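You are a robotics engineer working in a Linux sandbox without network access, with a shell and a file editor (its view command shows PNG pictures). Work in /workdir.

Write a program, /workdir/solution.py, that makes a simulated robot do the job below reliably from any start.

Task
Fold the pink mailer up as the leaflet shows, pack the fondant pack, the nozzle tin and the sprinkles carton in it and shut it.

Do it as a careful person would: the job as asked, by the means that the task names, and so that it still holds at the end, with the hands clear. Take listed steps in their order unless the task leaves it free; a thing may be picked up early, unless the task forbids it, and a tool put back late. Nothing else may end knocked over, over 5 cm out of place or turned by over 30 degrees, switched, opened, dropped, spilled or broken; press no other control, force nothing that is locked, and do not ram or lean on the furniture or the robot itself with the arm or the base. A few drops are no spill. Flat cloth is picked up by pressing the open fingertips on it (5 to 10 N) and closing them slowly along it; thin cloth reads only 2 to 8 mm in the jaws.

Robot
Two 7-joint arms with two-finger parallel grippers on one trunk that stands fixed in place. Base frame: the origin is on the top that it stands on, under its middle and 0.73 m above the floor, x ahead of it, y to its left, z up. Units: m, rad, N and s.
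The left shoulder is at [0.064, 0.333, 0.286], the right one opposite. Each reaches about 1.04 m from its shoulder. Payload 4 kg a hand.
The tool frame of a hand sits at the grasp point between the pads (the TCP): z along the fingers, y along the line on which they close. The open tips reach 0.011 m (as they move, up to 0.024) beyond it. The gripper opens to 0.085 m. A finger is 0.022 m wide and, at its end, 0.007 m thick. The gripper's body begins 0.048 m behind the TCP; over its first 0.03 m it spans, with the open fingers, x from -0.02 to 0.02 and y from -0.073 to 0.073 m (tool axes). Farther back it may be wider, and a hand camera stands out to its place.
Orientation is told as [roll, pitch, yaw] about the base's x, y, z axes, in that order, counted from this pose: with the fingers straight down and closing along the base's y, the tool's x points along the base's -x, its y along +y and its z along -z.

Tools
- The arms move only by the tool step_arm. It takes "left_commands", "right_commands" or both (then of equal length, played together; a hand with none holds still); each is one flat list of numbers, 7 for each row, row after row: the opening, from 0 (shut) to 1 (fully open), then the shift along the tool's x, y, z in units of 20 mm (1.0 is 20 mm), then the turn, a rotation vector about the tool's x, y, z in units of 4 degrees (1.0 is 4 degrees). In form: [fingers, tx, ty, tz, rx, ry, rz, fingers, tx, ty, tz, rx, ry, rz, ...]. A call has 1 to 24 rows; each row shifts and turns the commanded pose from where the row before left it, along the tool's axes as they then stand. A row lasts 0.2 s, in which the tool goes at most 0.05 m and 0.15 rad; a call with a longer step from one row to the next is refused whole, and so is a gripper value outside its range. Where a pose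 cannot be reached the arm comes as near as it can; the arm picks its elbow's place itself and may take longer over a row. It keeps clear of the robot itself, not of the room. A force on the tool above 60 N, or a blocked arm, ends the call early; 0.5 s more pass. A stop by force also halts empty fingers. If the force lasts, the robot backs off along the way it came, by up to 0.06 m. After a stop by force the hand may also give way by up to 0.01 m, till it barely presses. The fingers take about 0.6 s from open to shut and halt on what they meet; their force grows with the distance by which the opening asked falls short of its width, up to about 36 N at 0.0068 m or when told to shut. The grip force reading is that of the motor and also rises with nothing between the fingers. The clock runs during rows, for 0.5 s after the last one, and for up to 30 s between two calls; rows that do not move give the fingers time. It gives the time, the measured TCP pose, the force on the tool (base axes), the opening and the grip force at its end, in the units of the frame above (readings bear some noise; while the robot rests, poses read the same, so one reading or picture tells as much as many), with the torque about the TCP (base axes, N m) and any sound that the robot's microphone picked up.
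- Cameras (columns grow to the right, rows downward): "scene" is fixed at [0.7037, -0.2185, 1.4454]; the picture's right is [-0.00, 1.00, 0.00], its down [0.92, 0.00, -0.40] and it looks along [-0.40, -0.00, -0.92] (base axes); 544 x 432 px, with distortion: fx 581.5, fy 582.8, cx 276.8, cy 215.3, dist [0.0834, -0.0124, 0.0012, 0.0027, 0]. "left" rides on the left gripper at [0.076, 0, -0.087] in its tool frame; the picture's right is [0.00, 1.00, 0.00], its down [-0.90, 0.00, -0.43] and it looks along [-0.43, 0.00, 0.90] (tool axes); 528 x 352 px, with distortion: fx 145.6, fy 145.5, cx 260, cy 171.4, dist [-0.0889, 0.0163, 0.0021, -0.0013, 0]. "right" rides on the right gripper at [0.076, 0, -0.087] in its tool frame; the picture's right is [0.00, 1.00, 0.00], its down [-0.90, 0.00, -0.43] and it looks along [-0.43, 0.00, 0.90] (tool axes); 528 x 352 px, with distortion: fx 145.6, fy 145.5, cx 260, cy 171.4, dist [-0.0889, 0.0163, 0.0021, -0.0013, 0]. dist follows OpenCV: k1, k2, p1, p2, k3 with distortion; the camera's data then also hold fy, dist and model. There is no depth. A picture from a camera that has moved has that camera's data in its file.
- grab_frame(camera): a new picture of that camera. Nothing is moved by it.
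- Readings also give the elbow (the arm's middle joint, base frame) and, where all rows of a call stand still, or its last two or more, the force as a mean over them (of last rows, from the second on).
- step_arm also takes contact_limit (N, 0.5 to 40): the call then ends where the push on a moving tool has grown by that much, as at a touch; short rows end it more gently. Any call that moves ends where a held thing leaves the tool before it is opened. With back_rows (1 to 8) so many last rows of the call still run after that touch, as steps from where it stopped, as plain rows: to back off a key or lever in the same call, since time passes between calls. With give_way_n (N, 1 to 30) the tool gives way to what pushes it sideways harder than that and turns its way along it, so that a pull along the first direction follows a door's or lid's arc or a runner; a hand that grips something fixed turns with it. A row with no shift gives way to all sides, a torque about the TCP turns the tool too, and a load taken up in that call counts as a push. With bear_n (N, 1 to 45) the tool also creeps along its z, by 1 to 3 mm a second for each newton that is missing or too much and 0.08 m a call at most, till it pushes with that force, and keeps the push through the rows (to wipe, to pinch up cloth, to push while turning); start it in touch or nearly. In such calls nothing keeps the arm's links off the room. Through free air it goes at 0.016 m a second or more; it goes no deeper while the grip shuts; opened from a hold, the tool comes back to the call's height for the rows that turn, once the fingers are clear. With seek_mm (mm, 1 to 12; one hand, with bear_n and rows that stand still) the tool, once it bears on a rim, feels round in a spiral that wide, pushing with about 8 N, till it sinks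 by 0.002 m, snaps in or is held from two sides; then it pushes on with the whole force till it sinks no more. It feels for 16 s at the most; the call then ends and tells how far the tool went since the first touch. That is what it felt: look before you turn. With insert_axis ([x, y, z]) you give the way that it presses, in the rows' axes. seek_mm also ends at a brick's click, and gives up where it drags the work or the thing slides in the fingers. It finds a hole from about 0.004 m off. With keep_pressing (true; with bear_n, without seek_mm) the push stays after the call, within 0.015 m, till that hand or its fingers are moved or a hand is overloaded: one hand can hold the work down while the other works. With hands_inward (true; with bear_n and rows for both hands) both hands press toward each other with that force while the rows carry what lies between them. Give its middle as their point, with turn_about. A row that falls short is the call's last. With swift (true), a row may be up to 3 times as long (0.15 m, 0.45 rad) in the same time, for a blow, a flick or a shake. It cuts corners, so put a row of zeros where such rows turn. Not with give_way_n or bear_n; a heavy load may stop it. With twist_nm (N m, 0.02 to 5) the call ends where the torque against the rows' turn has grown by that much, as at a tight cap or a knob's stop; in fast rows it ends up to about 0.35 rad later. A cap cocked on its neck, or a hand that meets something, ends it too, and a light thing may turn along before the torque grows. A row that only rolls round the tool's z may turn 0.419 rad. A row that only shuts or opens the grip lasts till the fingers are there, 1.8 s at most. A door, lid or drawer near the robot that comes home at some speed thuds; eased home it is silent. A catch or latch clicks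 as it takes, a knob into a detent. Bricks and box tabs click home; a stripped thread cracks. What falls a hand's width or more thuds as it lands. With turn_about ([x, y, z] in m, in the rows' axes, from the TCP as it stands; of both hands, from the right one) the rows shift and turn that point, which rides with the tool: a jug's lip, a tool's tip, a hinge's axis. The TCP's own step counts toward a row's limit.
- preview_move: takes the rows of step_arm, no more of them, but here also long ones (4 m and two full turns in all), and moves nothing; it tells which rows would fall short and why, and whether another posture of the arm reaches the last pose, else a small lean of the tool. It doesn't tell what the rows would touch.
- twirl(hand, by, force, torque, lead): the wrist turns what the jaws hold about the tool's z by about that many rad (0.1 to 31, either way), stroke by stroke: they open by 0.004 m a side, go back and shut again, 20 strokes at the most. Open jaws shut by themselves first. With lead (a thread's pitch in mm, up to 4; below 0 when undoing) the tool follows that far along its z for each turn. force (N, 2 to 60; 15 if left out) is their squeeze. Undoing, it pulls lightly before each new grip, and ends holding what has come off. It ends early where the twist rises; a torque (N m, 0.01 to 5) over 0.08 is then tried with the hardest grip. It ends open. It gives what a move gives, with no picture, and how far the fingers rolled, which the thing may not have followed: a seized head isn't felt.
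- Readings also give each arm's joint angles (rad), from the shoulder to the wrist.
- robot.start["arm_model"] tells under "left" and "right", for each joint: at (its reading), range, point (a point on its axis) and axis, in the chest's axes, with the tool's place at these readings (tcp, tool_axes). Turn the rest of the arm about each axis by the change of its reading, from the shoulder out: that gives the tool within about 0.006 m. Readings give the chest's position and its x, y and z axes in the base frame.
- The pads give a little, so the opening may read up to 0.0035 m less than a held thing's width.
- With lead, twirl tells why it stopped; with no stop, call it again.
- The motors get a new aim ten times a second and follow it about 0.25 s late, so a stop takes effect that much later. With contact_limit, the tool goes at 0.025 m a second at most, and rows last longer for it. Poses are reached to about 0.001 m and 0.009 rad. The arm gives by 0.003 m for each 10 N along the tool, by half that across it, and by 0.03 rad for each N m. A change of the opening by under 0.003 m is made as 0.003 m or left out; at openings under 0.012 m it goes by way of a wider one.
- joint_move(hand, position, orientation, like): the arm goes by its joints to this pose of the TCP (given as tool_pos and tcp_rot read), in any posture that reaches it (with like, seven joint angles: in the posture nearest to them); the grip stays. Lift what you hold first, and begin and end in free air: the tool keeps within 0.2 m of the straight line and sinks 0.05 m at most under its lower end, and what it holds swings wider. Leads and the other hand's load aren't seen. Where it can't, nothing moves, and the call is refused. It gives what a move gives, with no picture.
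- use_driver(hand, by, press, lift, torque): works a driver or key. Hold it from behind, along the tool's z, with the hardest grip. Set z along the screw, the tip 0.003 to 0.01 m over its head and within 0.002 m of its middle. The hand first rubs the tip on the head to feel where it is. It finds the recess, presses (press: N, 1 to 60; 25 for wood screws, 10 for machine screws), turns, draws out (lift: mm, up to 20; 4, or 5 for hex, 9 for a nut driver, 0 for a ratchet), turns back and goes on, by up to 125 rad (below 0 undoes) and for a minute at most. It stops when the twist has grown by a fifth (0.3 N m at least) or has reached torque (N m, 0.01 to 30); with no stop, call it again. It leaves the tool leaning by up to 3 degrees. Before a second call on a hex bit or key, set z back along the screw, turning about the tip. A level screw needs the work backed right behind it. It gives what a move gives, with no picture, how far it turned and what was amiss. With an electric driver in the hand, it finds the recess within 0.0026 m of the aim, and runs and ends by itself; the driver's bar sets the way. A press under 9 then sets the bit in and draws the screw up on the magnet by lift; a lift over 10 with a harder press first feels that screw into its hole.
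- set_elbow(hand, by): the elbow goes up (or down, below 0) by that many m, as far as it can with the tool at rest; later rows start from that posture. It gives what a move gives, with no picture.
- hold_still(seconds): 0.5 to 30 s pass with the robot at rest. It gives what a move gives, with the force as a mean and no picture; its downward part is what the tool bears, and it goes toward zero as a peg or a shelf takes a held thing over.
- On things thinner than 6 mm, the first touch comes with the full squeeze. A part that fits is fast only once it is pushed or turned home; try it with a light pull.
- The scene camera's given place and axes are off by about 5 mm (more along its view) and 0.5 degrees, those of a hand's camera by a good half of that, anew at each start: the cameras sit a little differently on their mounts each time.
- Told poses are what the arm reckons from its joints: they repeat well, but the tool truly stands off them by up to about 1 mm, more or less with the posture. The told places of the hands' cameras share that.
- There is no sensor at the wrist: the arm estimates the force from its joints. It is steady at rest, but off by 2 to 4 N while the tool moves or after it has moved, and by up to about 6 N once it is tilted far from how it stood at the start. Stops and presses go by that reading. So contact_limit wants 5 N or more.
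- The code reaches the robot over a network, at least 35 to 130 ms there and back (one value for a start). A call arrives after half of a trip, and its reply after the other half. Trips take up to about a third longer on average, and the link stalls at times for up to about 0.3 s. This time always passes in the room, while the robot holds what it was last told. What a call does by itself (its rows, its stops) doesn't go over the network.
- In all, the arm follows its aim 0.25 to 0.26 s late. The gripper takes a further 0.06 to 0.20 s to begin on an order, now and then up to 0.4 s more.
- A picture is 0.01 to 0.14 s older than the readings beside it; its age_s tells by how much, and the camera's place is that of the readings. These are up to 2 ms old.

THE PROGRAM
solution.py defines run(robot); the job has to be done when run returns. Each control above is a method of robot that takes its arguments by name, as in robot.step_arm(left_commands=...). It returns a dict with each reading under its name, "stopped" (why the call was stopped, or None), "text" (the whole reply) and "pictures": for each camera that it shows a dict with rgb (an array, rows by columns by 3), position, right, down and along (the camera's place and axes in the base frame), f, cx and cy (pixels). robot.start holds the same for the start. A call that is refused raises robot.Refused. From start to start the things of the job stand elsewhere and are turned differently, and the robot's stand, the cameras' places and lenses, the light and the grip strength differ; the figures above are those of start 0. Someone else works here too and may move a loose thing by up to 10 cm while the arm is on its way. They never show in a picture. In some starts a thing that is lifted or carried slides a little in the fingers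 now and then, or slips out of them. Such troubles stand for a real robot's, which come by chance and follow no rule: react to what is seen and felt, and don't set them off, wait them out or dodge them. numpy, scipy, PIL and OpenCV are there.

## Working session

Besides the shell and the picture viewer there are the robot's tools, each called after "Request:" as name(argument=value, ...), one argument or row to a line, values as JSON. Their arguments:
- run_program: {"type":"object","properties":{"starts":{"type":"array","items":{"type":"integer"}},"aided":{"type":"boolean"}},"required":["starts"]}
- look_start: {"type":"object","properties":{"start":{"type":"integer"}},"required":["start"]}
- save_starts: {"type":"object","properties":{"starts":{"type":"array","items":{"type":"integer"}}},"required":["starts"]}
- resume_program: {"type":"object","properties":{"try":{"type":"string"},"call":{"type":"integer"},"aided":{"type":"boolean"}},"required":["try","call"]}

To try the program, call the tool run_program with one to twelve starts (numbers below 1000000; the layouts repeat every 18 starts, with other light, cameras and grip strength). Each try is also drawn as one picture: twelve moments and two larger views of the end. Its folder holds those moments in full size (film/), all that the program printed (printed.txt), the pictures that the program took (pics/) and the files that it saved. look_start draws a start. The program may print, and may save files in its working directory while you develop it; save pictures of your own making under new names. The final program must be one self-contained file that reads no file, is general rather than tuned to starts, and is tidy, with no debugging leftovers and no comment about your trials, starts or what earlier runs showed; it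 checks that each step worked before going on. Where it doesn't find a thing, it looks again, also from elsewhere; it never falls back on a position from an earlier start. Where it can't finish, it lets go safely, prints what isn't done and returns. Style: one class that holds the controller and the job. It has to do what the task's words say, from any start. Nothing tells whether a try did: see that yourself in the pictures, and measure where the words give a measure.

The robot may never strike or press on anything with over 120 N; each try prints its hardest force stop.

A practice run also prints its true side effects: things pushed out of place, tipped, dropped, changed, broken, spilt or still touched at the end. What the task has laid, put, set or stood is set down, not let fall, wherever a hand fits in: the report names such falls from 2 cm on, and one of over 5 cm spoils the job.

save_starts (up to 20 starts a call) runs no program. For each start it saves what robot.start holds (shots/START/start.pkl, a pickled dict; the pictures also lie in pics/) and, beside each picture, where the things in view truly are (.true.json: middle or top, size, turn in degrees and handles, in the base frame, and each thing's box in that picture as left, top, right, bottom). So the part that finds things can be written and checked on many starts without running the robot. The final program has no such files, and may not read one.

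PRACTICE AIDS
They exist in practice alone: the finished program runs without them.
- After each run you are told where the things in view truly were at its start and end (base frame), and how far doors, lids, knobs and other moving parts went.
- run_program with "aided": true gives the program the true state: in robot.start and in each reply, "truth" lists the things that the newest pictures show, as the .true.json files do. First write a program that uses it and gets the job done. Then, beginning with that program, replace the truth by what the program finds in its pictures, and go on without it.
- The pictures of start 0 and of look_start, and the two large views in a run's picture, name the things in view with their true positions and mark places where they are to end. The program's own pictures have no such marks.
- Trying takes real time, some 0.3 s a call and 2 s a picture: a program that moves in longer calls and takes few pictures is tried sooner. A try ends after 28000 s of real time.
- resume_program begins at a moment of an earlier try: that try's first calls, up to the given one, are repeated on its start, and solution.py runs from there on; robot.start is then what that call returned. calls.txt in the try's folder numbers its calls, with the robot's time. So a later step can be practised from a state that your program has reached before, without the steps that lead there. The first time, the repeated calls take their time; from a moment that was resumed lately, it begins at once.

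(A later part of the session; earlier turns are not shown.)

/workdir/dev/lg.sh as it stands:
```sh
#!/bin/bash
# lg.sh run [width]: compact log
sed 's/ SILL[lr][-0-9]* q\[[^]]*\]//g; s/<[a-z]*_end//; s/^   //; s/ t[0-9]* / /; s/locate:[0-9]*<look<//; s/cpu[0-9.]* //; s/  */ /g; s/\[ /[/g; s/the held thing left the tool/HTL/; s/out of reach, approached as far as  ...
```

Request:
run_program(
  starts=[23,24,27,14,7,18,19,21],
  aided=true,
)

```text
start 23: the program ran to its end; ended at 459 s after 289 calls; force stops 1, the hardest at 62 N; side effects: none; picture: runs/062_start23/film.png
truly, at the start (base frame, m): pink mailer middle [0.169, 0.113, 0.002], turned -80.0 degrees; fondant pack middle [0.0, 0.55, 0.012], turned -140.0 degrees; pink mailer inside top [0.173, 0.113, 0.003], turned -80.0 degrees; nozzle tin middle [0.107, -0.192, 0.011], turned 125.0 degrees; sprinkles carton middle [0.282, -0.186, 0.013], turned 33.0 degrees; pink mailer right lid wing middle [0.357, 0.031, 0.002], turned to 0.0 degrees (shut 90.0, open 0.0); pink mailer right back ear middle [0.274, 0.005, 0.002], turned to 0.0 degrees (shut 90.0, open 0.0); pink mailer lid middle [0.336, 0.143, 0.002], turned to -0.0 degrees (shut 90.0, open 0.0); pink mailer tuck flap middle [0.415, 0.157, 0.002], turned to -0.0 degrees (shut 90.0, open 0.0); leaflet middle [0.482, 0.548, 0.133], turned -92.0 degrees; pink mailer back wall middle [0.253, 0.128, 0.002], turned to -0.0 degrees (shut 90.0, open 0.0); pink mailer right outer wall middle [0.192, -0.018, 0.002], turned to -0.0 degrees (shut 90.0, open 0.0); pink mailer right wall top middle [0.198, -0.05, 0.002], turned to 0.0 degrees (shut 90.0, open 0.0); pink mailer right inner wall middle [0.204, -0.081, 0.002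], turned to 0.0 degrees (shut 90.0, open 0.0); pink mailer left lid wing middle [0.316, 0.254, 0.002], turned to 0.0 degrees (shut 90.0, open 0.0); pink mailer left back ear middle [0.23, 0.25, 0.002], turned to 0.0 degrees (shut 90.0, open 0.0)
truly, at the end (base frame, m): pink mailer middle [0.233, -0.079, 0.002], turned 84.0 degrees; fondant pack middle [0.0, 0.55, 0.012], turned -140.0 degrees; pink mailer inside top [0.229, -0.079, 0.003], turned 84.0 degrees; nozzle tin middle [0.291, 0.354, 0.011], turned -60.0 degrees; sprinkles carton middle [0.291, -0.329, 0.013], turned 0.0 degrees; pink mailer left back ear middle [0.163, -0.175, 0.038], turned to 84.8 degrees (shut 90.0, open 0.0); pink mailer left outer wall middle [0.22, -0.211, 0.002], turned to 0.9 degrees (shut 90.0, open 0.0); pink mailer right inner wall middle [0.245, 0.043, 0.066], turned to 89.5 degrees (shut 90.0, open 0.0); pink mailer left inner wall middle [0.217, -0.243, 0.032], turned to 87.9 degrees (shut 90.0, open 0.0); pink mailer left front ear middle [0.268, -0.185, 0.037], turned to 87.1 degrees (shut 90.0, open 0.0); pink mailer left wall top middle [0.217, -0.243, 0.003], turned to 8.3 degrees (shut 90.0, open 0.0); pink mailer right wall top middle [0.248, 0.064, 0.047], turned to 8.4 degrees (shut 90.0, open 0.0); pink mailer right back ear middle [0.183, 0.03, 0.038], turned to 80.7 degrees (shut 90.0, open 0.0); pink mailer left lid wing middle [0.081, -0.178, 0.077], turned to 1.1 degrees (shut 90.0, open 0.0); pink mailer back wall middle [0.155, -0.072, 0.021], turned to 41.9 degrees (shut 90.0, open 0.0); pink mailer right outer wall middle [0.245, 0.043, 0.023], turned to 47.5 degrees (shut 90.0, open 0.0)
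truly, parts that move: pink mailer right lid wing turns from 90 (shut) to 0 (open) degrees: 0 at the start, 0 to 0.6 on the way, 0.5 at the end; pink mailer right back ear turns from 90 (shut) to 0 (open) degrees: 0 at the start, 0 to 151.2 on the way, 80.7 at the end; pink mailer lid turns from 90 (shut) to 0 (open) degrees: -0 at the start, -0.2 to 0.3 on the way, 0 at the end; pink mailer tuck flap turns from 90 (shut) to 0 (open) degrees: -0 at the start, -0 to -0 on the way, 0 at the end; pink mailer back wall turns from 90 (shut) to 0 (open) degrees: -0 at the start, -0.2 to 83.4 on the way, 41.9 at the end; pink mailer right outer wall turns from 90 (shut) to 0 (open) degrees: -0 at the start, -8.2 to 91.1 on the way, 47.5 at the end; pink mailer right wall top turns from 90 (shut) to 0 (open) degrees: 0 at the start, 0 to 23.6 on the way, 8.4 at the end; pink mailer right inner wall turns from 90 (shut) to 0 (open) degrees: 0 at the start, 0 to 154.4 on the way, 89.5 at the end
Trouble while locking the first end: stopped in row 3 (left hand): the force on the tool passed its limit at 62 N (the readings are from after the stop); the commanded pose is now the measured one.
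Stopped: stopped in row 3 (left hand): the arm was blocked (forearm on something outside); the commanded pose is now the measured one. Not done: locking the first end; locking the second end; packing the fondant pack; packing the nozzle tin; packing the sprinkles carton; lowering the lid; tucking the lid in.
end 289 459.2

start 24: the program ran to its end; ended at 461 s after 303 calls; force stops 1, the hardest at 62 N; side effects: none; picture: runs/062_start24/film.png
truly, at the start (base frame, m): pink mailer middle [0.184, 0.091, 0.002], turned -82.0 degrees; fondant pack middle [0.296, 0.324, 0.012], turned 84.0 degrees; pink mailer inside top [0.188, 0.091, 0.003], turned -82.0 degrees; nozzle tin middle [0.014, -0.106, 0.011], turned -70.0 degrees; sprinkles carton middle [0.142, -0.21, 0.013], turned 62.0 degrees; leaflet middle [0.507, 0.492, 0.133], turned -88.0 degrees; pink mailer right lid wing middle [0.368, 0.001, 0.002], turned to 0.0 degrees (shut 90.0, open 0.0); pink mailer left lid wing middle [0.337, 0.226, 0.002], turned to 0.0 degrees (shut 90.0, open 0.0); pink mailer right back ear middle [0.284, -0.022, 0.002], turned to 0.0 degrees (shut 90.0, open 0.0); pink mailer right inner wall middle [0.21, -0.104, 0.002], turned to 0.0 degrees (shut 90.0, open 0.0); pink mailer right wall top middle [0.206, -0.073, 0.002], turned to 0.0 degrees (shut 90.0, open 0.0); pink mailer right outer wall middle [0.202, -0.041, 0.002], turned to -0.0 degrees (shut 90.0, open 0.0); pink mailer left back ear middle [0.25, 0.226, 0.002], turned to 0.0 degrees (shut 90.0, open 0.0); pink mailer lid middle [0.352, 0.114, 0.002], turned to -0.0 degrees (shut 90.0, open 0.0); pink mailer tuck flap middle [0.431, 0.124, 0.002], turned to -0.0 degrees (shut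 90.0, open 0.0); pink mailer back wall middle [0.269, 0.102, 0.002], turned to -0.0 degrees (shut 90.0, open 0.0)
truly, at the end (base frame, m): pink mailer middle [0.225, -0.089, 0.002], turned 84.0 degrees; fondant pack middle [0.288, 0.332, 0.012], turned 0.0 degrees; pink mailer inside top [0.221, -0.089, 0.003], turned 84.0 degrees; nozzle tin middle [0.261, 0.408, 0.011], turned 0.0 degrees; sprinkles carton middle [0.29, -0.355, 0.013], turned 61.0 degrees; pink mailer left back ear middle [0.156, -0.185, 0.039], turned to 85.3 degrees (shut 90.0, open 0.0); pink mailer right inner wall middle [0.237, 0.032, 0.066], turned to 89.4 degrees (shut 90.0, open 0.0); pink mailer right wall top middle [0.239, 0.054, 0.048], turned to 9.0 degrees (shut 90.0, open 0.0); pink mailer left outer wall middle [0.211, -0.221, 0.002], turned to 0.6 degrees (shut 90.0, open 0.0); pink mailer right front ear middle [0.283, 0.016, 0.036], turned to 66.0 degrees (shut 90.0, open 0.0); pink mailer right outer wall middle [0.237, 0.033, 0.023], turned to 48.0 degrees (shut 90.0, open 0.0); pink mailer left inner wall middle [0.208, -0.253, 0.032], turned to 87.7 degrees (shut 90.0, open 0.0); pink mailer left front ear middle [0.26, -0.195, 0.037], turned to 86.0 degrees (shut 90.0, open 0.0); pink mailer right back ear middle [0.176, 0.023, 0.038], turned to 74.1 degrees (shut 90.0, open 0.0); pink mailer left wall top middle [0.208, -0.253, 0.003], turned to 8.7 degrees (shut 90.0, open 0.0); pink mailer back wall middle [0.148, -0.081, 0.022], turned to 44.9 degrees (shut 90.0, open 0.0)
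truly, parts that move: pink mailer right lid wing turns from 90 (shut) to 0 (open) degrees: 0 at the start, 0 to 0.6 on the way, 0.5 at the end; pink mailer left lid wing turns from 90 (shut) to 0 (open) degrees: 0 at the start, 0 to 1.4 on the way, 1.1 at the end; pink mailer right back ear turns from 90 (shut) to 0 (open) degrees: 0 at the start, 0 to 150.8 on the way, 74.1 at the end; pink mailer right inner wall turns from 90 (shut) to 0 (open) degrees: 0 at the start, 0 to 154.4 on the way, 89.4 at the end; pink mailer right wall top turns from 90 (shut) to 0 (open) degrees: 0 at the start, 0 to 22 on the way, 9 at the end; pink mailer right outer wall turns from 90 (shut) to 0 (open) degrees: -0 at the start, -0.1 to 90.4 on the way, 48 at the end; pink mailer left back ear turns from 90 (shut) to 0 (open) degrees: 0 at the start, 0 to 150.3 on the way, 85.3 at the end; pink mailer lid turns from 90 (shut) to 0 (open) degrees: -0 at the start, -0.1 to 0.3 on the way, -0 at the end
Trouble while locking the first end: stopped in row 1 (left hand): the force on the tool passed its limit at 62 N (the readings are from after the stop); the commanded pose is now the measured one.
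Stopped: stopped in row 4 (left hand): the arm was blocked (hand on something outside); the commanded pose is now the measured one. Not done: locking the first end; locking the second end; packing the fondant pack; packing the nozzle tin; packing the sprinkles carton; lowering the lid; tucking the lid in.
end 303 461.3

start 27: the program ran to its end; ended at 779 s after 511 calls; force stops 1, the hardest at 60 N; side effects: none; picture: runs/062_start27/film.png
truly, at the start (base frame, m): pink mailer middle [0.166, 0.118, 0.002], turned -104.0 degrees; fondant pack middle [0.042, 0.567, 0.012], turned 30.0 degrees; pink mailer inside top [0.17, 0.117, 0.003], turned -104.0 degrees; nozzle tin middle [0.009, -0.092, 0.011], turned -161.0 degrees; sprinkles carton middle [0.372, -0.106, 0.013], turned 168.0 degrees; pink mailer tuck flap middle [0.408, 0.057, 0.002], turned to -0.0 degrees (shut 90.0, open 0.0); leaflet middle [0.535, 0.447, 0.133], turned -91.0 degrees; pink mailer lid middle [0.331, 0.077, 0.002], turned to -0.0 degrees (shut 90.0, open 0.0); pink mailer right lid wing middle [0.304, -0.033, 0.002], turned to 0.0 degrees (shut 90.0, open 0.0); pink mailer back wall middle [0.249, 0.097, 0.002], turned to -0.0 degrees (shut 90.0, open 0.0); pink mailer right back ear middle [0.217, -0.023, 0.002], turned to 0.0 degrees (shut 90.0, open 0.0); pink mailer left lid wing middle [0.359, 0.186, 0.002], turned to 0.0 degrees (shut 90.0, open 0.0); pink mailer left back ear middle [0.279, 0.219, 0.002], turned to 0.0 degrees (shut 90.0, open 0.0); pink mailer right outer wall middle [0.134, -0.01, 0.002], turned to -0.0 degrees (shut 90.0, open 0.0); pink mailer right wall top middle [0.126, -0.041, 0.002], turned to 0.0 degrees (shut 90.0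, open 0.0); pink mailer right inner wall middle [0.118, -0.072, 0.002], turned to 0.0 degrees (shut 90.0, open 0.0)
truly, at the end (base frame, m): leaflet middle [0.535, 0.447, 0.133], turned -91.0 degrees; pink mailer left wall top middle [0.162, -0.191, 0.059], turned to 92.1 degrees (shut 90.0, open 0.0); pink mailer left outer wall middle [0.162, -0.194, 0.031], turned to 89.5 degrees (shut 90.0, open 0.0); pink mailer left lid wing middle [0.162, -0.183, 0.036], turned to 88.5 degrees (shut 90.0, open 0.0); pink mailer left inner wall middle [0.162, -0.187, 0.031], turned to 87.6 degrees (shut 90.0, open 0.0); pink mailer front wall middle [0.221, -0.091, 0.03], turned to 89.1 degrees (shut 90.0, open 0.0); pink mailer lid middle [0.163, -0.091, 0.057], turned to 91.1 degrees (shut 90.0, open 0.0); pink mailer back wall middle [0.108, -0.09, 0.031], turned to 91.3 degrees (shut 90.0, open 0.0); pink mailer right wall top middle [0.165, 0.01, 0.06], turned to 83.0 degrees (shut 90.0, open 0.0); pink mailer right outer wall middle [0.165, 0.013, 0.031], turned to 89.6 degrees (shut 90.0, open 0.0); pink mailer right lid wing middle [0.165, 0.002, 0.036], turned to 88.5 degrees (shut 90.0, open 0.0)
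truly, parts that move: pink mailer tuck flap turns from 90 (shut) to 0 (open) degrees: -0 at the start, -0.2 to 113.9 on the way, 88.5 at the end; pink mailer lid turns from 90 (shut) to 0 (open) degrees: -0 at the start, -0.3 to 91.1 on the way, 91.1 at the end; pink mailer right lid wing turns from 90 (shut) to 0 (open) degrees: 0 at the start, 0 to 94.2 on the way, 88.5 at the end; pink mailer back wall turns from 90 (shut) to 0 (open) degrees: -0 at the start, -0.1 to 91.3 on the way, 91.3 at the end; pink mailer right back ear turns from 90 (shut) to 0 (open) degrees: 0 at the start, 0 to 152.9 on the way, 89.5 at the end; pink mailer left lid wing turns from 90 (shut) to 0 (open) degrees: 0 at the start, -0.4 to 93.8 on the way, 88.5 at the end; pink mailer left back ear turns from 90 (shut) to 0 (open) degrees: 0 at the start, 0 to 150.3 on the way, 89.5 at the end; pink mailer right outer wall turns from 90 (shut) to 0 (open) degrees: -0 at the start, -0.1 to 90.5 on the way, 89.6 at the end
Trouble while creasing the ears and inner wall of an end: stopped in row 3 (right hand): the force on the tool passed its limit at 60 N (the readings are from after the stop); the commanded pose is now the measured one.
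The mailer is folded, packed and shut.
end 511 777.7

start 14: the program ran to its end; ended at 796 s after 514 calls; force stops 1, the hardest at 61 N; side effects: none; picture: runs/062_start14/film.png
truly, at the start (base frame, m): pink mailer middle [0.242, -0.063, 0.002], turned 74.0 degrees; fondant pack middle [0.194, -0.414, 0.012], turned 39.0 degrees; pink mailer inside top [0.239, -0.062, 0.003], turned 74.0 degrees; nozzle tin middle [0.212, 0.267, 0.011], turned -98.0 degrees; sprinkles carton middle [-0.002, 0.147, 0.013], turned -27.0 degrees; pink mailer right front ear middle [0.358, 0.033, 0.002], turned to -0.0 degrees (shut 90.0, open 0.0); pink mailer right inner wall middle [0.297, 0.126, 0.002], turned to 0.0 degrees (shut 90.0, open 0.0); pink mailer right wall top middle [0.288, 0.095, 0.002], turned to 0.0 degrees (shut 90.0, open 0.0); pink mailer right outer wall middle [0.279, 0.064, 0.002], turned to -0.0 degrees (shut 90.0, open 0.0); pink mailer left front ear middle [0.288, -0.207, 0.002], turned to -0.0 degrees (shut 90.0, open 0.0); pink mailer front wall middle [0.324, -0.087, 0.002], turned to 0.0 degrees (shut 90.0, open 0.0); pink mailer right back ear middle [0.196, 0.08, 0.002], turned to 0.0 degrees (shut 90.0, open 0.0); pink mailer left outer wall middle [0.205, -0.191, 0.002], turned to -0.0 degrees (shut 90.0, open 0.0); pink mailer left wall top middle [0.196, -0.222, 0.002], turned to 0.0 degrees (shut 90.0, open 0.0); pink mailer left inner wall middle [0.188, -0.252, 0.002], turned to 0.0 degrees (shut 90.0, open 0.0); pink mailer back wall middle [0.16, -0.039, 0.002], turned to -0.0 degrees (shut 90.0, open 0.0)
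truly, at the end (base frame, m): pink mailer left wall top middle [0.158, -0.192, 0.059], turned to 92.9 degrees (shut 90.0, open 0.0); pink mailer left lid wing middle [0.159, -0.184, 0.039], turned to 88.5 degrees (shut 90.0, open 0.0); pink mailer left outer wall middle [0.158, -0.195, 0.031], turned to 89.5 degrees (shut 90.0, open 0.0); pink mailer left inner wall middle [0.158, -0.188, 0.031], turned to 86.7 degrees (shut 90.0, open 0.0); pink mailer tuck flap middle [0.213, -0.093, 0.035], turned to 91.5 degrees (shut 90.0, open 0.0); pink mailer front wall middle [0.216, -0.093, 0.03], turned to 89.1 degrees (shut 90.0, open 0.0); pink mailer lid middle [0.159, -0.092, 0.06], turned to 88.1 degrees (shut 90.0, open 0.0); pink mailer back wall middle [0.103, -0.091, 0.031], turned to 91.3 degrees (shut 90.0, open 0.0); pink mailer right wall top middle [0.16, 0.008, 0.06], turned to 88.2 degrees (shut 90.0, open 0.0); pink mailer right outer wall middle [0.16, 0.012, 0.031], turned to 89.5 degrees (shut 90.0, open 0.0); pink mailer right inner wall middle [0.16, 0.005, 0.031], turned to 91.4 degrees (shut 90.0, open 0.0)
truly, parts that move: pink mailer right front ear turns from 90 (shut) to 0 (open) degrees: -0 at the start, -0.8 to 156.6 on the way, 89.5 at the end; pink mailer right inner wall turns from 90 (shut) to 0 (open) degrees: 0 at the start, 0 to 154.4 on the way, 91.4 at the end; pink mailer right wall top turns from 90 (shut) to 0 (open) degrees: 0 at the start, 0 to 90.6 on the way, 88.2 at the end; pink mailer right outer wall turns from 90 (shut) to 0 (open) degrees: -0 at the start, -0.1 to 90.5 on the way, 89.5 at the end; pink mailer left front ear turns from 90 (shut) to 0 (open) degrees: -0 at the start, -14.8 to 152.2 on the way, 89.5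 at the end; pink mailer front wall turns from 90 (shut) to 0 (open) degrees: 0 at the start, 0 to 141.9 on the way, 89.1 at the end; pink mailer right back ear turns from 90 (shut) to 0 (open) degrees: 0 at the start, 0 to 149.2 on the way, 89.5 at the end; pink mailer left outer wall turns from 90 (shut) to 0 (open) degrees: -0 at the start, -0.1 to 90.6 on the way, 89.5 at the end
Trouble while creasing the ears and inner wall of an end: stopped in row 9 (right hand): the force on the tool passed its limit at 61 N (the readings are from after the stop); the commanded pose is now the measured one.
The mailer is folded, packed and shut.
end 514 794.2

start 7: the program ran to its end; ended at 719 s after 536 calls; force stops 0; side effects: none; picture: runs/062_start7/film.png
truly, at the start (base frame, m): pink mailer middle [0.271, -0.071, 0.002], turned 91.0 degrees; fondant pack middle [0.239, -0.417, 0.012], turned -7.0 degrees; pink mailer inside top [0.267, -0.071, 0.003], turned 91.0 degrees; nozzle tin middle [0.232, 0.281, 0.011], turned 65.0 degrees; sprinkles carton middle [0.003, 0.222, 0.013], turned -18.0 degrees; pink mailer left front ear middle [0.356, -0.195, 0.002], turned to -0.0 degrees (shut 90.0, open 0.0); pink mailer left inner wall middle [0.273, -0.267, 0.002], turned to 0.0 degrees (shut 90.0, open 0.0); pink mailer left wall top middle [0.273, -0.235, 0.002], turned to 0.0 degrees (shut 90.0, open 0.0); pink mailer left outer wall middle [0.272, -0.203, 0.002], turned to -0.0 degrees (shut 90.0, open 0.0); pink mailer front wall middle [0.356, -0.07, 0.002], turned to -0.0 degrees (shut 90.0, open 0.0); pink mailer right front ear middle [0.354, 0.055, 0.002], turned to -0.0 degrees (shut 90.0, open 0.0); pink mailer right inner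 wall middle [0.269, 0.126, 0.002], turned to 0.0 degrees (shut 90.0, open 0.0); pink mailer right wall top middle [0.27, 0.094, 0.002], turned to 0.0 degrees (shut 90.0, open 0.0); pink mailer right outer wall middle [0.27, 0.062, 0.002], turned to 0.0 degrees (shut 90.0, open 0.0); pink mailer left back ear middle [0.188, -0.196, 0.002], turned to 0.0 degrees (shut 90.0, open 0.0); pink mailer right back ear middle [0.186, 0.053, 0.002], turned to 0.0 degrees (shut 90.0, open 0.0)
truly, at the end (base frame, m): pink mailer middle [0.244, -0.001, 0.002], turned 90.0 degrees; fondant pack middle [0.242, -0.066, 0.015], turned 0.0 degrees; pink mailer inside top [0.24, -0.001, 0.003], turned 90.0 degrees; nozzle tin middle [0.242, 0.063, 0.014], turned -1.0 degrees; sprinkles carton middle [0.291, -0.353, 0.013], turned 150.0 degrees; pink mailer left lid wing middle [0.188, -0.114, 0.115], turned to 0.2 degrees (shut 90.0, open 0.0); pink mailer left wall top middle [0.245, -0.101, 0.06], turned to 91.0 degrees (shut 90.0, open 0.0); pink mailer right lid wing middle [0.187, 0.112, 0.115], turned to 0.3 degrees (shut 90.0, open 0.0); pink mailer right wall top middle [0.244, 0.1, 0.06], turned to 82.5 degrees (shut 90.0, open 0.0); pink mailer left outer wall middle [0.245, -0.104, 0.031], turned to 89.5 degrees (shut 90.0, open 0.0); pink mailer right inner wall middle [0.244, 0.096, 0.032], turned to 96.7 degrees (shut 90.0, open 0.0); pink mailer front wall middle [0.301, 0.0, 0.03], turned to 90.4 degrees (shut 90.0, open 0.0); pink mailer tuck flap middle [0.186, -0.001, 0.195], turned to -0.0 degrees (shut 90.0, open 0.0); pink mailer lid middle [0.187, -0.001, 0.115], turned to -0.1 degrees (shut 90.0, open 0.0); pink mailer back wall middle [0.188, -0.001, 0.031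], turned to 89.6 degrees (shut 90.0, open 0.0)
truly, parts that move: pink mailer left front ear turns from 90 (shut) to 0 (open) degrees: -0 at the start, -11.4 to 151.1 on the way, 89.5 at the end; pink mailer left inner wall turns from 90 (shut) to 0 (open) degrees: 0 at the start, -0.1 to 154.4 on the way, 88.3 at the end; pink mailer left wall top turns from 90 (shut) to 0 (open) degrees: 0 at the start, -0.1 to 92.7 on the way, 91 at the end; pink mailer left outer wall turns from 90 (shut) to 0 (open) degrees: -0 at the start, -0.1 to 90.6 on the way, 89.5 at the end; pink mailer front wall turns from 90 (shut) to 0 (open) degrees: -0 at the start, -0 to 140.3 on the way, 90.4 at the end; pink mailer right front ear turns from 90 (shut) to 0 (open) degrees: -0 at the start, -11.4 to 155.7 on the way, 89.5 at the end; pink mailer right inner wall turns from 90 (shut) to 0 (open) degrees: 0 at the start, 0 to 154.2 on the way, 96.7 at the end; pink mailer right wall top turns from 90 (shut) to 0 (open) degrees: 0 at the start, 0 to 84.3 on the way, 82.5 at the end
Trouble while moving the sprinkles carton aside: a pose is out of reach.
Trouble while packing the sprinkles carton: the sprinkles carton is not where it was.
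Trouble while packing the sprinkles carton: the sprinkles carton is not where it was.
Trouble while packing the sprinkles carton: the sprinkles carton is not where it was.
Trouble while packing the sprinkles carton: the sprinkles carton is not where it was.
Trouble while packing the sprinkles carton: the sprinkles carton is not where it was.
Stopped: packing the sprinkles carton keeps failing. Not done: packing the sprinkles carton; lowering the lid; tucking the lid in.
end 536 718.5

start 18: the program ran to its end; ended at 614 s after 385 calls; force stops 2, the hardest at 65 N; side effects: none; picture: runs/062_start18/film.png
truly, at the start (base frame, m): pink mailer middle [0.159, -0.081, 0.002], turned 68.0 degrees; fondant pack middle [0.109, -0.622, 0.012], turned -168.0 degrees; pink mailer inside top [0.155, -0.08, 0.003], turned 68.0 degrees; nozzle tin middle [0.305, 0.212, 0.011], turned 64.0 degrees; sprinkles carton middle [0.006, 0.182, 0.013], turned -155.0 degrees; pink mailer right front ear middle [0.284, 0.002, 0.002], turned to -0.0 degrees (shut 90.0, open 0.0); pink mailer front wall middle [0.238, -0.114, 0.002], turned to 0.0 degrees (shut 90.0, open 0.0); pink mailer right outer wall middle [0.209, 0.041, 0.002], turned to -0.0 degrees (shut 90.0, open 0.0); pink mailer right wall top middle [0.221, 0.071, 0.002], turned to 0.0 degrees (shut 90.0, open 0.0); pink mailer right inner wall middle [0.233, 0.101, 0.002], turned to 0.0 degrees (shut 90.0, open 0.0); pink mailer right back ear middle [0.128, 0.066, 0.002], turned to 0.0 degrees (shut 90.0, open 0.0); pink mailer left front ear middle [0.19, -0.229, 0.002], turned to -0.0 degrees (shut 90.0, open 0.0); pink mailer back wall middle [0.08, -0.049, 0.002], turned to -0.0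 degrees (shut 90.0, open 0.0); pink mailer left outer wall middle [0.109, -0.204, 0.002], turned to -0.0 degrees (shut 90.0, open 0.0); pink mailer left wall top middle [0.097, -0.234, 0.002], turned to 0.0 degrees (shut 90.0, open 0.0); pink mailer right lid wing middle [0.044, 0.088, 0.002], turned to 0.0 degrees (shut 90.0, open 0.0)
truly, at the end (base frame, m): pink mailer middle [0.234, -0.084, 0.002], turned 84.0 degrees; fondant pack middle [0.109, -0.622, 0.012], turned -168.0 degrees; pink mailer inside top [0.23, -0.083, 0.003], turned 84.0 degrees; nozzle tin middle [0.292, 0.329, 0.011], turned 0.0 degrees; sprinkles carton middle [0.289, -0.307, 0.013], turned 0.0 degrees; pink mailer left front ear middle [0.273, -0.191, 0.038], turned to 84.3 degrees (shut 90.0, open 0.0); pink mailer left inner wall middle [0.216, -0.247, 0.031], turned to 87.9 degrees (shut 90.0, open 0.0); pink mailer left wall top middle [0.216, -0.247, 0.002], turned to 8.6 degrees (shut 90.0, open 0.0); pink mailer left outer wall middle [0.219, -0.215, 0.002], turned to 0.1 degrees (shut 90.0, open 0.0); pink mailer front wall middle [0.305, -0.092, 0.026], turned to 57.1 degrees (shut 90.0, open 0.0); pink mailer left back ear middle [0.161, -0.178, 0.038], turned to 85.0 degrees (shut 90.0, open 0.0); pink mailer right wall top middle [0.25, 0.064, 0.043], turned to 10.1 degrees (shut 90.0, open 0.0); pink mailer right inner wall middle [0.248, 0.045, 0.065], turned to 86.0 degrees (shut 90.0, open 0.0); pink mailer left lid wing middle [0.078, -0.18, 0.075], turned to 1.1 degrees (shut 90.0, open 0.0); pink mailer right front ear middle [0.3, 0.024, 0.036], turned to 55.8 degrees (shut 90.0, open 0.0); pink mailer right outer wall middle [0.247, 0.041, 0.021], turned to 41.6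 degrees (shut 90.0, open 0.0)
truly, parts that move: pink mailer right front ear turns from 90 (shut) to 0 (open) degrees: -0 at the start, -0.7 to 92.9 on the way, 55.8 at the end; pink mailer front wall turns from 90 (shut) to 0 (open) degrees: 0 at the start, 0 to 141.1 on the way, 57.1 at the end; pink mailer right outer wall turns from 90 (shut) to 0 (open) degrees: -0 at the start, -9.3 to 91 on the way, 41.6 at the end; pink mailer right wall top turns from 90 (shut) to 0 (open) degrees: 0 at the start, 0 to 24.7 on the way, 10.1 at the end; pink mailer right inner wall turns from 90 (shut) to 0 (open) degrees: 0 at the start, 0 to 154.4 on the way, 86 at the end; pink mailer right back ear turns from 90 (shut) to 0 (open) degrees: 0 at the start, 0 to 148.4 on the way, 76.4 at the end; pink mailer left front ear turns from 90 (shut) to 0 (open) degrees: -0 at the start, -13.1 to 149.8 on the way, 84.3 at the end; pink mailer back wall turns from 90 (shut) to 0 (open) degrees: -0 at the start, -0.2 to 85.2 on the way, 39.9 at the end
Trouble while folding the front wall: stopped in row 6 (left hand): the force on the tool passed its limit at 60 N (the readings are from after the stop); the commanded pose is now the measured one.
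Trouble while locking the first end: stopped in row 1 (left hand): the force on the tool passed its limit at 65 N (the readings are from after the stop); the commanded pose is now the measured one.
Trouble while locking the first end: the fingers missed the card.
Trouble while locking the first end: the fingers missed the card.
Trouble while locking the first end: the fingers missed the card.
Trouble while locking the first end: the fingers missed the card.
Stopped: locking the first end keeps failing. Not done: locking the first end; locking the second end; packing the fondant pack; packing the nozzle tin; packing the sprinkles carton; lowering the lid; tucking the lid in.
end 385 613.4

start 19: the program ran to its end; ended at 801 s after 517 calls; force stops 0; side effects: none; picture: runs/062_start19/film.png
truly, at the start (base frame, m): pink mailer middle [0.18, -0.076, 0.002], turned 121.0 degrees; fondant pack middle [0.189, -0.457, 0.012], turned -60.0 degrees; pink mailer inside top [0.177, -0.078, 0.003], turned 121.0 degrees; nozzle tin middle [0.237, 0.309, 0.011], turned 133.0 degrees; sprinkles carton middle [0.215, 0.18, 0.013], turned 107.0 degrees; pink mailer left inner wall middle [0.281, -0.244, 0.002], turned to 0.0 degrees (shut 90.0, open 0.0); pink mailer left front ear middle [0.317, -0.139, 0.002], turned to -0.0 degrees (shut 90.0, open 0.0); pink mailer left wall top middle [0.265, -0.217, 0.002], turned to 0.0 degrees (shut 90.0, open 0.0); pink mailer left outer wall middle [0.248, -0.189, 0.002], turned to -0.0 degrees (shut 90.0, open 0.0); pink mailer front wall middle [0.253, -0.032, 0.002], turned to 0.0 degrees (shut 90.0, open 0.0); pink mailer left back ear middle [0.172, -0.226, 0.002], turned to 0.0 degrees (shut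 90.0, open 0.0)
truly, at the end (base frame, m): pink mailer left wall top middle [0.16, -0.192, 0.059], turned to 92.6 degrees (shut 90.0, open 0.0); pink mailer left outer wall middle [0.16, -0.195, 0.031], turned to 89.6 degrees (shut 90.0, open 0.0); pink mailer left lid wing middle [0.16, -0.184, 0.038], turned to 88.1 degrees (shut 90.0, open 0.0); pink mailer tuck flap middle [0.214, -0.091, 0.034], turned to 90.7 degrees (shut 90.0, open 0.0); pink mailer front wall middle [0.217, -0.091, 0.03], turned to 89.4 degrees (shut 90.0, open 0.0); pink mailer lid middle [0.159, -0.091, 0.06], turned to 88.9 degrees (shut 90.0, open 0.0); pink mailer back wall middle [0.104, -0.091, 0.031], turned to 91.0 degrees (shut 90.0, open 0.0); pink mailer right wall top middle [0.16, 0.009, 0.06], turned to 80.6 degrees (shut 90.0, open 0.0); pink mailer right outer wall middle [0.16, 0.012, 0.031], turned to 89.6 degrees (shut 90.0, open 0.0); pink mailer right inner wall middle [0.16, 0.005, 0.032], turned to 99.2 degrees (shut 90.0, open 0.0)
truly, parts that move: pink mailer left inner wall turns from 90 (shut) to 0 (open) degrees: 0 at the start, 0 to 154.3 on the way, 86.3 at the end; pink mailer left front ear turns from 90 (shut) to 0 (open) degrees: -0 at the start, -15 to 149.8 on the way, 89.5 at the end; pink mailer left wall top turns from 90 (shut) to 0 (open) degrees: 0 at the start, 0 to 94.5 on the way, 92.6 at the end; pink mailer left outer wall turns from 90 (shut) to 0 (open) degrees: -0 at the start, -0.1 to 90.6 on the way, 89.6 at the end; pink mailer front wall turns from 90 (shut) to 0 (open) degrees: 0 at the start, 0 to 142 on the way, 89.4 at the end; pink mailer left back ear turns from 90 (shut) to 0 (open) degrees: 0 at the start, 0 to 149.7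 on the way, 89.5 at the end; pink mailer right front ear turns from 90 (shut) to 0 (open) degrees: -0 at the start, -15 to 153.3 on the way, 89.5 at the end; pink mailer left lid wing turns from 90 (shut) to 0 (open) degrees: 0 at the start, 0 to 94.2 on the way, 88.1 at the end
Trouble while packing the fondant pack: the fondant pack is not where it was.
Trouble while tucking the lid in: a pose is out of reach.
The right hand cannot draw straight back: a pose is out of reach
The mailer is folded, packed and shut.
end 517 799.4

start 21: the program ran to its end; ended at 791 s after 516 calls; force stops 1, the hardest at 60 N; side effects: none; picture: runs/062_start21/film.png
truly, at the start (base frame, m): pink mailer middle [0.179, -0.123, 0.002], turned 102.0 degrees; fondant pack middle [0.156, -0.602, 0.012], turned 102.0 degrees; pink mailer inside top [0.175, -0.124, 0.003], turned 102.0 degrees; nozzle tin middle [0.275, 0.119, 0.011], turned 114.0 degrees; sprinkles carton middle [0.036, 0.175, 0.013], turned 50.0 degrees; pink mailer left inner wall middle [0.221, -0.315, 0.002], turned to 0.0 degrees (shut 90.0, open 0.0); pink mailer front wall middle [0.262, -0.105, 0.002], turned to 0.0 degrees (shut 90.0, open 0.0); pink mailer left wall top middle [0.214, -0.284, 0.002], turned to 0.0 degrees (shut 90.0, open 0.0); pink mailer right front ear middle [0.234, 0.017, 0.002], turned to -0.0 degrees (shut 90.0, open 0.0); pink mailer left front ear middle [0.288, -0.227, 0.002], turned to -0.0 degrees (shut 90.0, open 0.0); pink mailer left outer wall middle [0.207, -0.252, 0.002], turned to -0.0 degrees (shut 90.0, open 0.0)
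truly, at the end (base frame, m): pink mailer left wall top middle [0.161, -0.192, 0.06], turned to 82.2 degrees (shut 90.0, open 0.0); pink mailer left outer wall middle [0.161, -0.195, 0.031], turned to 89.6 degrees (shut 90.0, open 0.0); pink mailer front wall middle [0.219, -0.093, 0.03], turned to 89.1 degrees (shut 90.0, open 0.0); pink mailer lid middle [0.162, -0.092, 0.057], turned to 91.1 degrees (shut 90.0, open 0.0); pink mailer right wall top middle [0.164, 0.008, 0.06], turned to 90.0 degrees (shut 90.0, open 0.0); pink mailer right outer wall middle [0.164, 0.012, 0.031], turned to 89.5 degrees (shut 90.0, open 0.0); pink mailer right inner wall middle [0.164, 0.005, 0.031], turned to 90.0 degrees (shut 90.0, open 0.0)
truly, parts that move: pink mailer left inner wall turns from 90 (shut) to 0 (open) degrees: 0 at the start, -0.1 to 154.4 on the way, 96.9 at the end; pink mailer front wall turns from 90 (shut) to 0 (open) degrees: 0 at the start, 0 to 140.9 on the way, 89.1 at the end; pink mailer left wall top turns from 90 (shut) to 0 (open) degrees: 0 at the start, -0.1 to 84.9 on the way, 82.2 at the end; pink mailer right front ear turns from 90 (shut) to 0 (open) degrees: -0 at the start, -12.6 to 152.8 on the way, 89.5 at the end; pink mailer left front ear turns from 90 (shut) to 0 (open) degrees: -0 at the start, -12.6 to 151.3 on the way, 89.5 at the end; pink mailer left outer wall turns from 90 (shut) to 0 (open) degrees: -0 at the start, -0.1 to 90.6 on the way, 89.6 at the end; pink mailer left back ear turns from 90 (shut) to 0 (open) degrees: 0 at the start, 0 to 151 on the way, 89.5 at the end; pink mailer right inner wall turns from 90 (shut) to 0 (open) degrees: 0 at the start, 0 to 154.4 on the way, 90 at the end
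Trouble while creasing the ears and inner wall of an end: stopped in row 4 (right hand): the force on the tool passed its limit at 60 N (the readings are from after the stop); the commanded pose is now the measured one.
The mailer is folded, packed and shut.
end 516 790.0
```

```bash
cd /workdir; for s in 23 24 18; do echo "== $s"; dev/lg.sh 062_start$s 200 | awk '/STEP 5/{f=1} f' | awk '/TROUBLE/{c++} c<1{print} c==1&&n++<4{print}' | tail -n 32; done
```

```text
== 23
 LOOK confirm lrs d0.2 m0.009 v73 at[209.2 -83.4 85.6] err[-1.8 0.6 0.2] frea+=88/85 baea+=89/89 ou+=43/45 ri+=9/7 in+=86/86 frea-=87/86 baea-=95/89 ri-=8/8 in-=88/89
 GAUGE ou+ 45
c257 grip:260<latch |L [172 19 106] g85 F[0 0 0] 
c258 latch:1244 |L [114 8 45] g85 F[0 0 2] 
c259 raise_elbow:279<latch |L [115 8 44] g85 F[1 1 2] ['left hand OOR: row 1']
c260 latch:1246 |L [64 8 64] g85 F[3 -1 -1] 
c261 latch:1247 |L [85 7 45] g34 F[2 3 20] |R [-99 37 23] g3 F[-1 0 3] 
c262 latch:1249 |L [86 14 48] g35 F[2 -8 20] 
c263 raise_elbow:279<latch |L [86 14 48] g35 F[2 -8 19] ['left hand OOR: row 1']
c264 latch:1251 |L [88 23 50] g36 F[4 -10 19] |R [-100 38 23] g3 F[-3 1 3] 
c265 latch:1254 |L [92 25 44] g37 F[2 -7 43] |R [-99 38 23] g3 F[-2 1 3] 
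c266 latch:1256 |L [92 25 43] g37 F[2 -7 43] 
c267 latch:1256 |L [91 25 48] g36 F[0 -2 6] |R [-99 37 23] g3 F[2 0 -1] ['row 6 (left hand): HTL']
c268 latch:1256 |L [92 24 49] g36 F[-1 -2 8] |R [-98 37 23] g3 F[2 -1 0] ['row 1 (left hand): HTL']
c269 latch:1256 |L [92 23 49] g35 F[-1 -2 8] |R [-97 37 23] g3 F[2 -1 0] ['row 1 (left hand): HTL']
c270 latch:1256 |L [93 23 49] g35 F[0 -1 9] |R [-97 36 23] g3 F[2 -1 0] ['row 1 (left hand): HTL']
c271 latch:1256 |L [94 22 49] g35 F[0 -1 8] |R [-96 36 23] g3 F[3 -1 0] ['row 1 (left hand): HTL']
c272 latch:1256 |L [94 21 48] g36 F[0 -1 8] |R [-96 36 23] g3 F[3 0 -1] ['row 1 (left hand): HTL']
c273 latch:1256 |L [94 21 48] g36 F[1 -2 9] |R [-96 35 23] g3 F[2 0 -1] ['row 1 (left hand): HTL']
c274 latch:1256 |L [94 21 47] g37 F[1 -2 8] |R [-95 36 23] g3 F[2 0 0] ['row 1 (left hand): HTL']
c275 latch:1256 |L [94 20 47] g37 F[1 -2 8] |R [-95 35 23] g3 F[2 1 2] ['row 1 (left hand): HTL']
c276 latch:1256 |L [94 20 46] g38 F[1 -2 7] ['row 1 (left hand): HTL']
c277 latch:1256 |L [94 19 46] g38 F[2 -2 9] ['row 1 (left hand): HTL']
c278 latch:1256 |L [95 20 44] g36 F[-12 -14 49] 
c279 latch:1256 |L [95 20 47] g38 F[0 -1 8] |R [-93 35 24] g3 F[2 1 0] ['row 2 (left hand): HTL']
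c280 latch:1256 |L [98 22 45] g37 F[-16 -11 50] |R [-91 35 24] g3 F[4 2 1] 
c281 latch:1256 |L [99 22 44] g38 F[-17 -13 52] 
c282 latch:1256 |L [97 21 52] g40 F[1 -2 5] |R [-91 34 24] g3 F[1 1 0] ['row 3 (left hand): the force on the tool passed its limit at 62 N (the readings are from after the stop)']
TROUBLE RuntimeError('stopped in row 3 (left hand): the force on the tool passed its limit at 62 N (the readings are from after the stop); the commanded pose is now the measured one')
c283 grip:260<withdraw |L [97 21 52] g40 F[0 -3 7] |R [-90 34 24] g30 F[1 -1 0] 
c284 withdraw:339 |L [95 -12 77] g35 F[0 2 1] |R [-90 33 24] g30 F[1 -2 1] 
c285 travel:313<withdraw |L [99 -3 102] g32 F[1 -2 1] |R [-91 34 24] g30 F[1 0 1] ['the left forearm leant on something, up to 37 N', 'hardest press of base, trunk or arm so far: 37 N', 'row 5 (left h
== 24
 LOOK raise_outer lrs d0.3 m0.014 v74 at[201.2 -79.2 88.5] err[-0.8 -0.2 -0.4] baea+=86/89 ou+=2/1 in+=88/89 frea-=86/90 baea-=91/89
 GAUGE ou+ 1
c270 raise_outer:1214 |L [190 7 9] g0 F[1 1 0] 
c271 raise_outer:1215 |L [169 7 2] g0 F[18 1 9] |R [-104 35 23] g3 F[-8 -1 5] 
c272 raise_outer:1216 |L [148 8 45] g0 F[12 1 7] |R [-106 37 23] g3 F[-13 1 2] 
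c273 wait:268<raise_outer |L [148 8 45] g0 F[12 0 8] |R [-106 37 23] g3 F[-13 1 2] 
c274 raise_outer:1219 |L [190 7 89] g0 F[0 1 -1] |R [-100 33 23] g3 F[-1 -1 4] 
 LOOK raise_outer lrs d0.3 m0.004 v77 at[202.2 -79.8 87.9] err[-0.8 0.2 -0.4] ou+=16/16 in+=89/89 baea-=92/89
 GAUGE ou+ 16
c278 raise_outer:1222 |L [114 7 36] g0 F[2 2 -2] |R [-100 33 23] g3 F[-3 0 2] 
c279 wait:268<raise_outer |L [114 7 36] g0 F[2 2 -2] 
c280 raise_outer:1224 |L [168 7 94] g0 F[1 3 -1] |R [-100 33 23] g3 F[-1 0 4] 
 LOOK confirm lrs d0.4 m0.010 v80 at[206.7 -82.2 85.4] err[-0.3 0.8 -0.1] back=87/84 frea+=89/85 baea+=89/89 ou+=44/44 in+=88/88 frea-=86/86
 GAUGE ou+ 44
c284 grip:260<latch |L [171 17 106] g85 F[1 2 0] 
c285 latch:1244 |L [114 8 44] g85 F[-1 1 -1] |R [-99 33 23] g3 F[-1 0 4] 
c286 raise_elbow:279<latch |L [115 7 45] g85 F[0 3 -1] ['left hand OOR: row 1']
c287 latch:1246 |L [64 7 64] g85 F[2 1 -3] 
c288 latch:1247 |L [86 7 46] g32 F[5 5 20] |R [-100 33 23] g3 F[-2 -1 4] 
c289 latch:1249 |L [87 12 50] g33 F[0 -8 24] 
c290 raise_elbow:279<latch |L [87 12 50] g33 F[0 -8 23] ['left hand OOR: row 1']
c291 latch:1251 |L [88 21 51] g35 F[4 -8 21] |R [-100 34 23] g3 F[-3 1 3] 
c292 latch:1254 |L [92 25 45] g35 F[2 -3 41] |R [-100 34 23] g3 F[-3 1 2] 
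c293 latch:1256 |L [92 25 44] g35 F[2 -3 40] 
c294 latch:1256 |L [92 24 49] g35 F[1 2 5] |R [-98 32 23] g3 F[1 -3 -1] ['row 7 (left hand): HTL']
c295 latch:1256 |L [92 23 50] g35 F[2 0 6] |R [-98 33 23] g3 F[3 0 -1] ['row 1 (left hand): HTL']
c296 latch:1256 |L [92 22 50] g35 F[0 -1 7] |R [-97 32 23] g3 F[2 0 -1] ['row 1 (left hand): HTL']
c297 latch:1256 |L [92 21 50] g34 F[-1 1 7] |R [-97 32 23] g3 F[3 -1 -1] ['row 1 (left hand): the force on the tool passed its limit at 62 N (the readings are from after the stop)']
TROUBLE RuntimeError('stopped in row 1 (left hand): the force on the tool passed its limit at 62 N (the readings are from after the stop); the commanded pose is now the measured one')
c298 grip:260<withdraw |L [92 21 50] g34 F[-1 1 8] |R [-97 32 23] g30 F[2 -1 -2] 
c299 withdraw:339 |L [96 -7 78] g32 F[-1 2 4] ['the left forearm leant on something, up to 50 N', 'hardest press of base, trunk or arm so far: 49 N', 'row 3 (left hand): HTL']
c300 withdraw:339 |L [94 -8 77] g32 F[1 2 3] ['the left forearm leant on something, up to 20 N', 'hardest press of base, trunk or arm so far: 49 N']
== 18
c294 latch:1247 |L [85 7 45] g34 F[0 4 17] |R [-100 38 24] g3 F[-6 3 9] 
c295 latch:1249 |L [87 12 48] g35 F[2 -7 16] |R [-99 38 24] g3 F[-5 3 8] 
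c296 latch:1251 |L [88 22 50] g36 F[4 -7 19] |R [-100 38 24] g3 F[-6 3 9] 
c297 latch:1254 |L [92 25 44] g36 F[0 -3 39] |R [-100 38 24] g3 F[-5 4 9] 
c298 latch:1256 |L [92 25 43] g37 F[0 -3 39] |R [-100 38 24] g3 F[-5 3 8] 
c299 latch:1256 |L [91 25 47] g36 F[2 1 8] |R [-99 37 24] g3 F[-1 1 1] ['row 6 (left hand): HTL']
c300 latch:1256 |L [92 24 48] g36 F[1 0 9] |R [-98 37 25] g3 F[0 1 1] ['row 1 (left hand): HTL']
c301 latch:1256 |L [92 23 48] g36 F[-1 0 8] ['row 1 (left hand): HTL']
c302 latch:1256 |L [93 23 48] g36 F[-1 1 8] |R [-97 36 25] g3 F[0 1 1] ['row 1 (left hand): HTL']
c303 latch:1256 |L [93 22 48] g36 F[-1 0 9] ['row 1 (left hand): HTL']
c304 latch:1256 |L [94 22 48] g36 F[-2 1 7] |R [-96 36 25] g3 F[1 1 1] ['row 1 (left hand): HTL']
c305 latch:1256 |L [94 21 48] g36 F[-3 0 8] ['row 1 (left hand): HTL']
c306 latch:1256 |L [94 21 47] g36 F[-1 1 8] ['row 1 (left hand): HTL']
c307 latch:1256 |L [94 20 47] g37 F[-1 0 9] ['row 1 (left hand): HTL']
c308 latch:1256 |L [94 20 46] g37 F[1 1 7] |R [-95 35 25] g3 F[-1 1 1] ['row 1 (left hand): HTL']
c309 latch:1256 |L [95 20 44] g35 F[-14 -11 48] 
c310 latch:1256 |L [97 22 44] g37 F[-18 -10 51] |R [-93 35 25] g3 F[3 2 2] 
c311 latch:1256 |L [98 23 50] g41 F[-16 -9 55] |R [-92 35 25] g3 F[6 2 2] 
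c312 latch:1256 |L [97 24 52] g40 F[-19 -11 53] |R [-92 35 25] g3 F[6 3 2] 
c313 latch:1256 |L [97 24 52] g40 F[-19 -10 54] |R [-92 35 25] g3 F[7 2 2] 
c314 wait:268<latch |L [97 24 52] g40 F[-18 -10 54] |R [-91 35 25] g3 F[7 3 2] 
c315 latch:1256 |L [97 24 53] g41 F[-20 -11 52] |R [-91 35 25] g3 F[7 3 2] 
c316 wait:268<latch |L [97 24 53] g40 F[-19 -11 53] |R [-91 35 25] g3 F[7 3 2] 
c317 latch:1256 |L [97 24 54] g41 F[-20 -13 53] |R [-91 35 25] g3 F[7 3 2] 
c318 wait:268<latch |L [97 24 54] g41 F[-20 -13 53] |R [-91 35 25] g3 F[7 3 2] 
c319 latch:1256 |L [97 24 54] g41 F[-23 -14 54] |R [-91 35 25] g3 F[8 3 2] 
c320 wait:268<latch |L [97 24 54] g41 F[-22 -13 55] |R [-91 35 25] g3 F[8 3 2] 
c321 latch:1265 |L [96 23 59] g35 F[1 -1 15] |R [-92 35 26] g3 F[-2 1 1] ['row 1 (left hand): the force on the tool passed its limit at 65 N (the readings are from after the stop)']
TROUBLE RuntimeError('stopped in row 1 (left hand): the force on the tool passed its limit at 65 N (the readings are from after the stop); the commanded pose is now the measured one')
c322 grip:260<withdraw |L [95 23 59] g35 F[0 -1 14] |R [-91 34 26] g30 F[-2 1 1] 
c323 withdraw:339 |L [88 -10 79] g30 F[1 2 1] ['row 3 (left hand): HTL']
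c324 withdraw:339 |L [87 -12 86] g30 F[1 2 1] 
```

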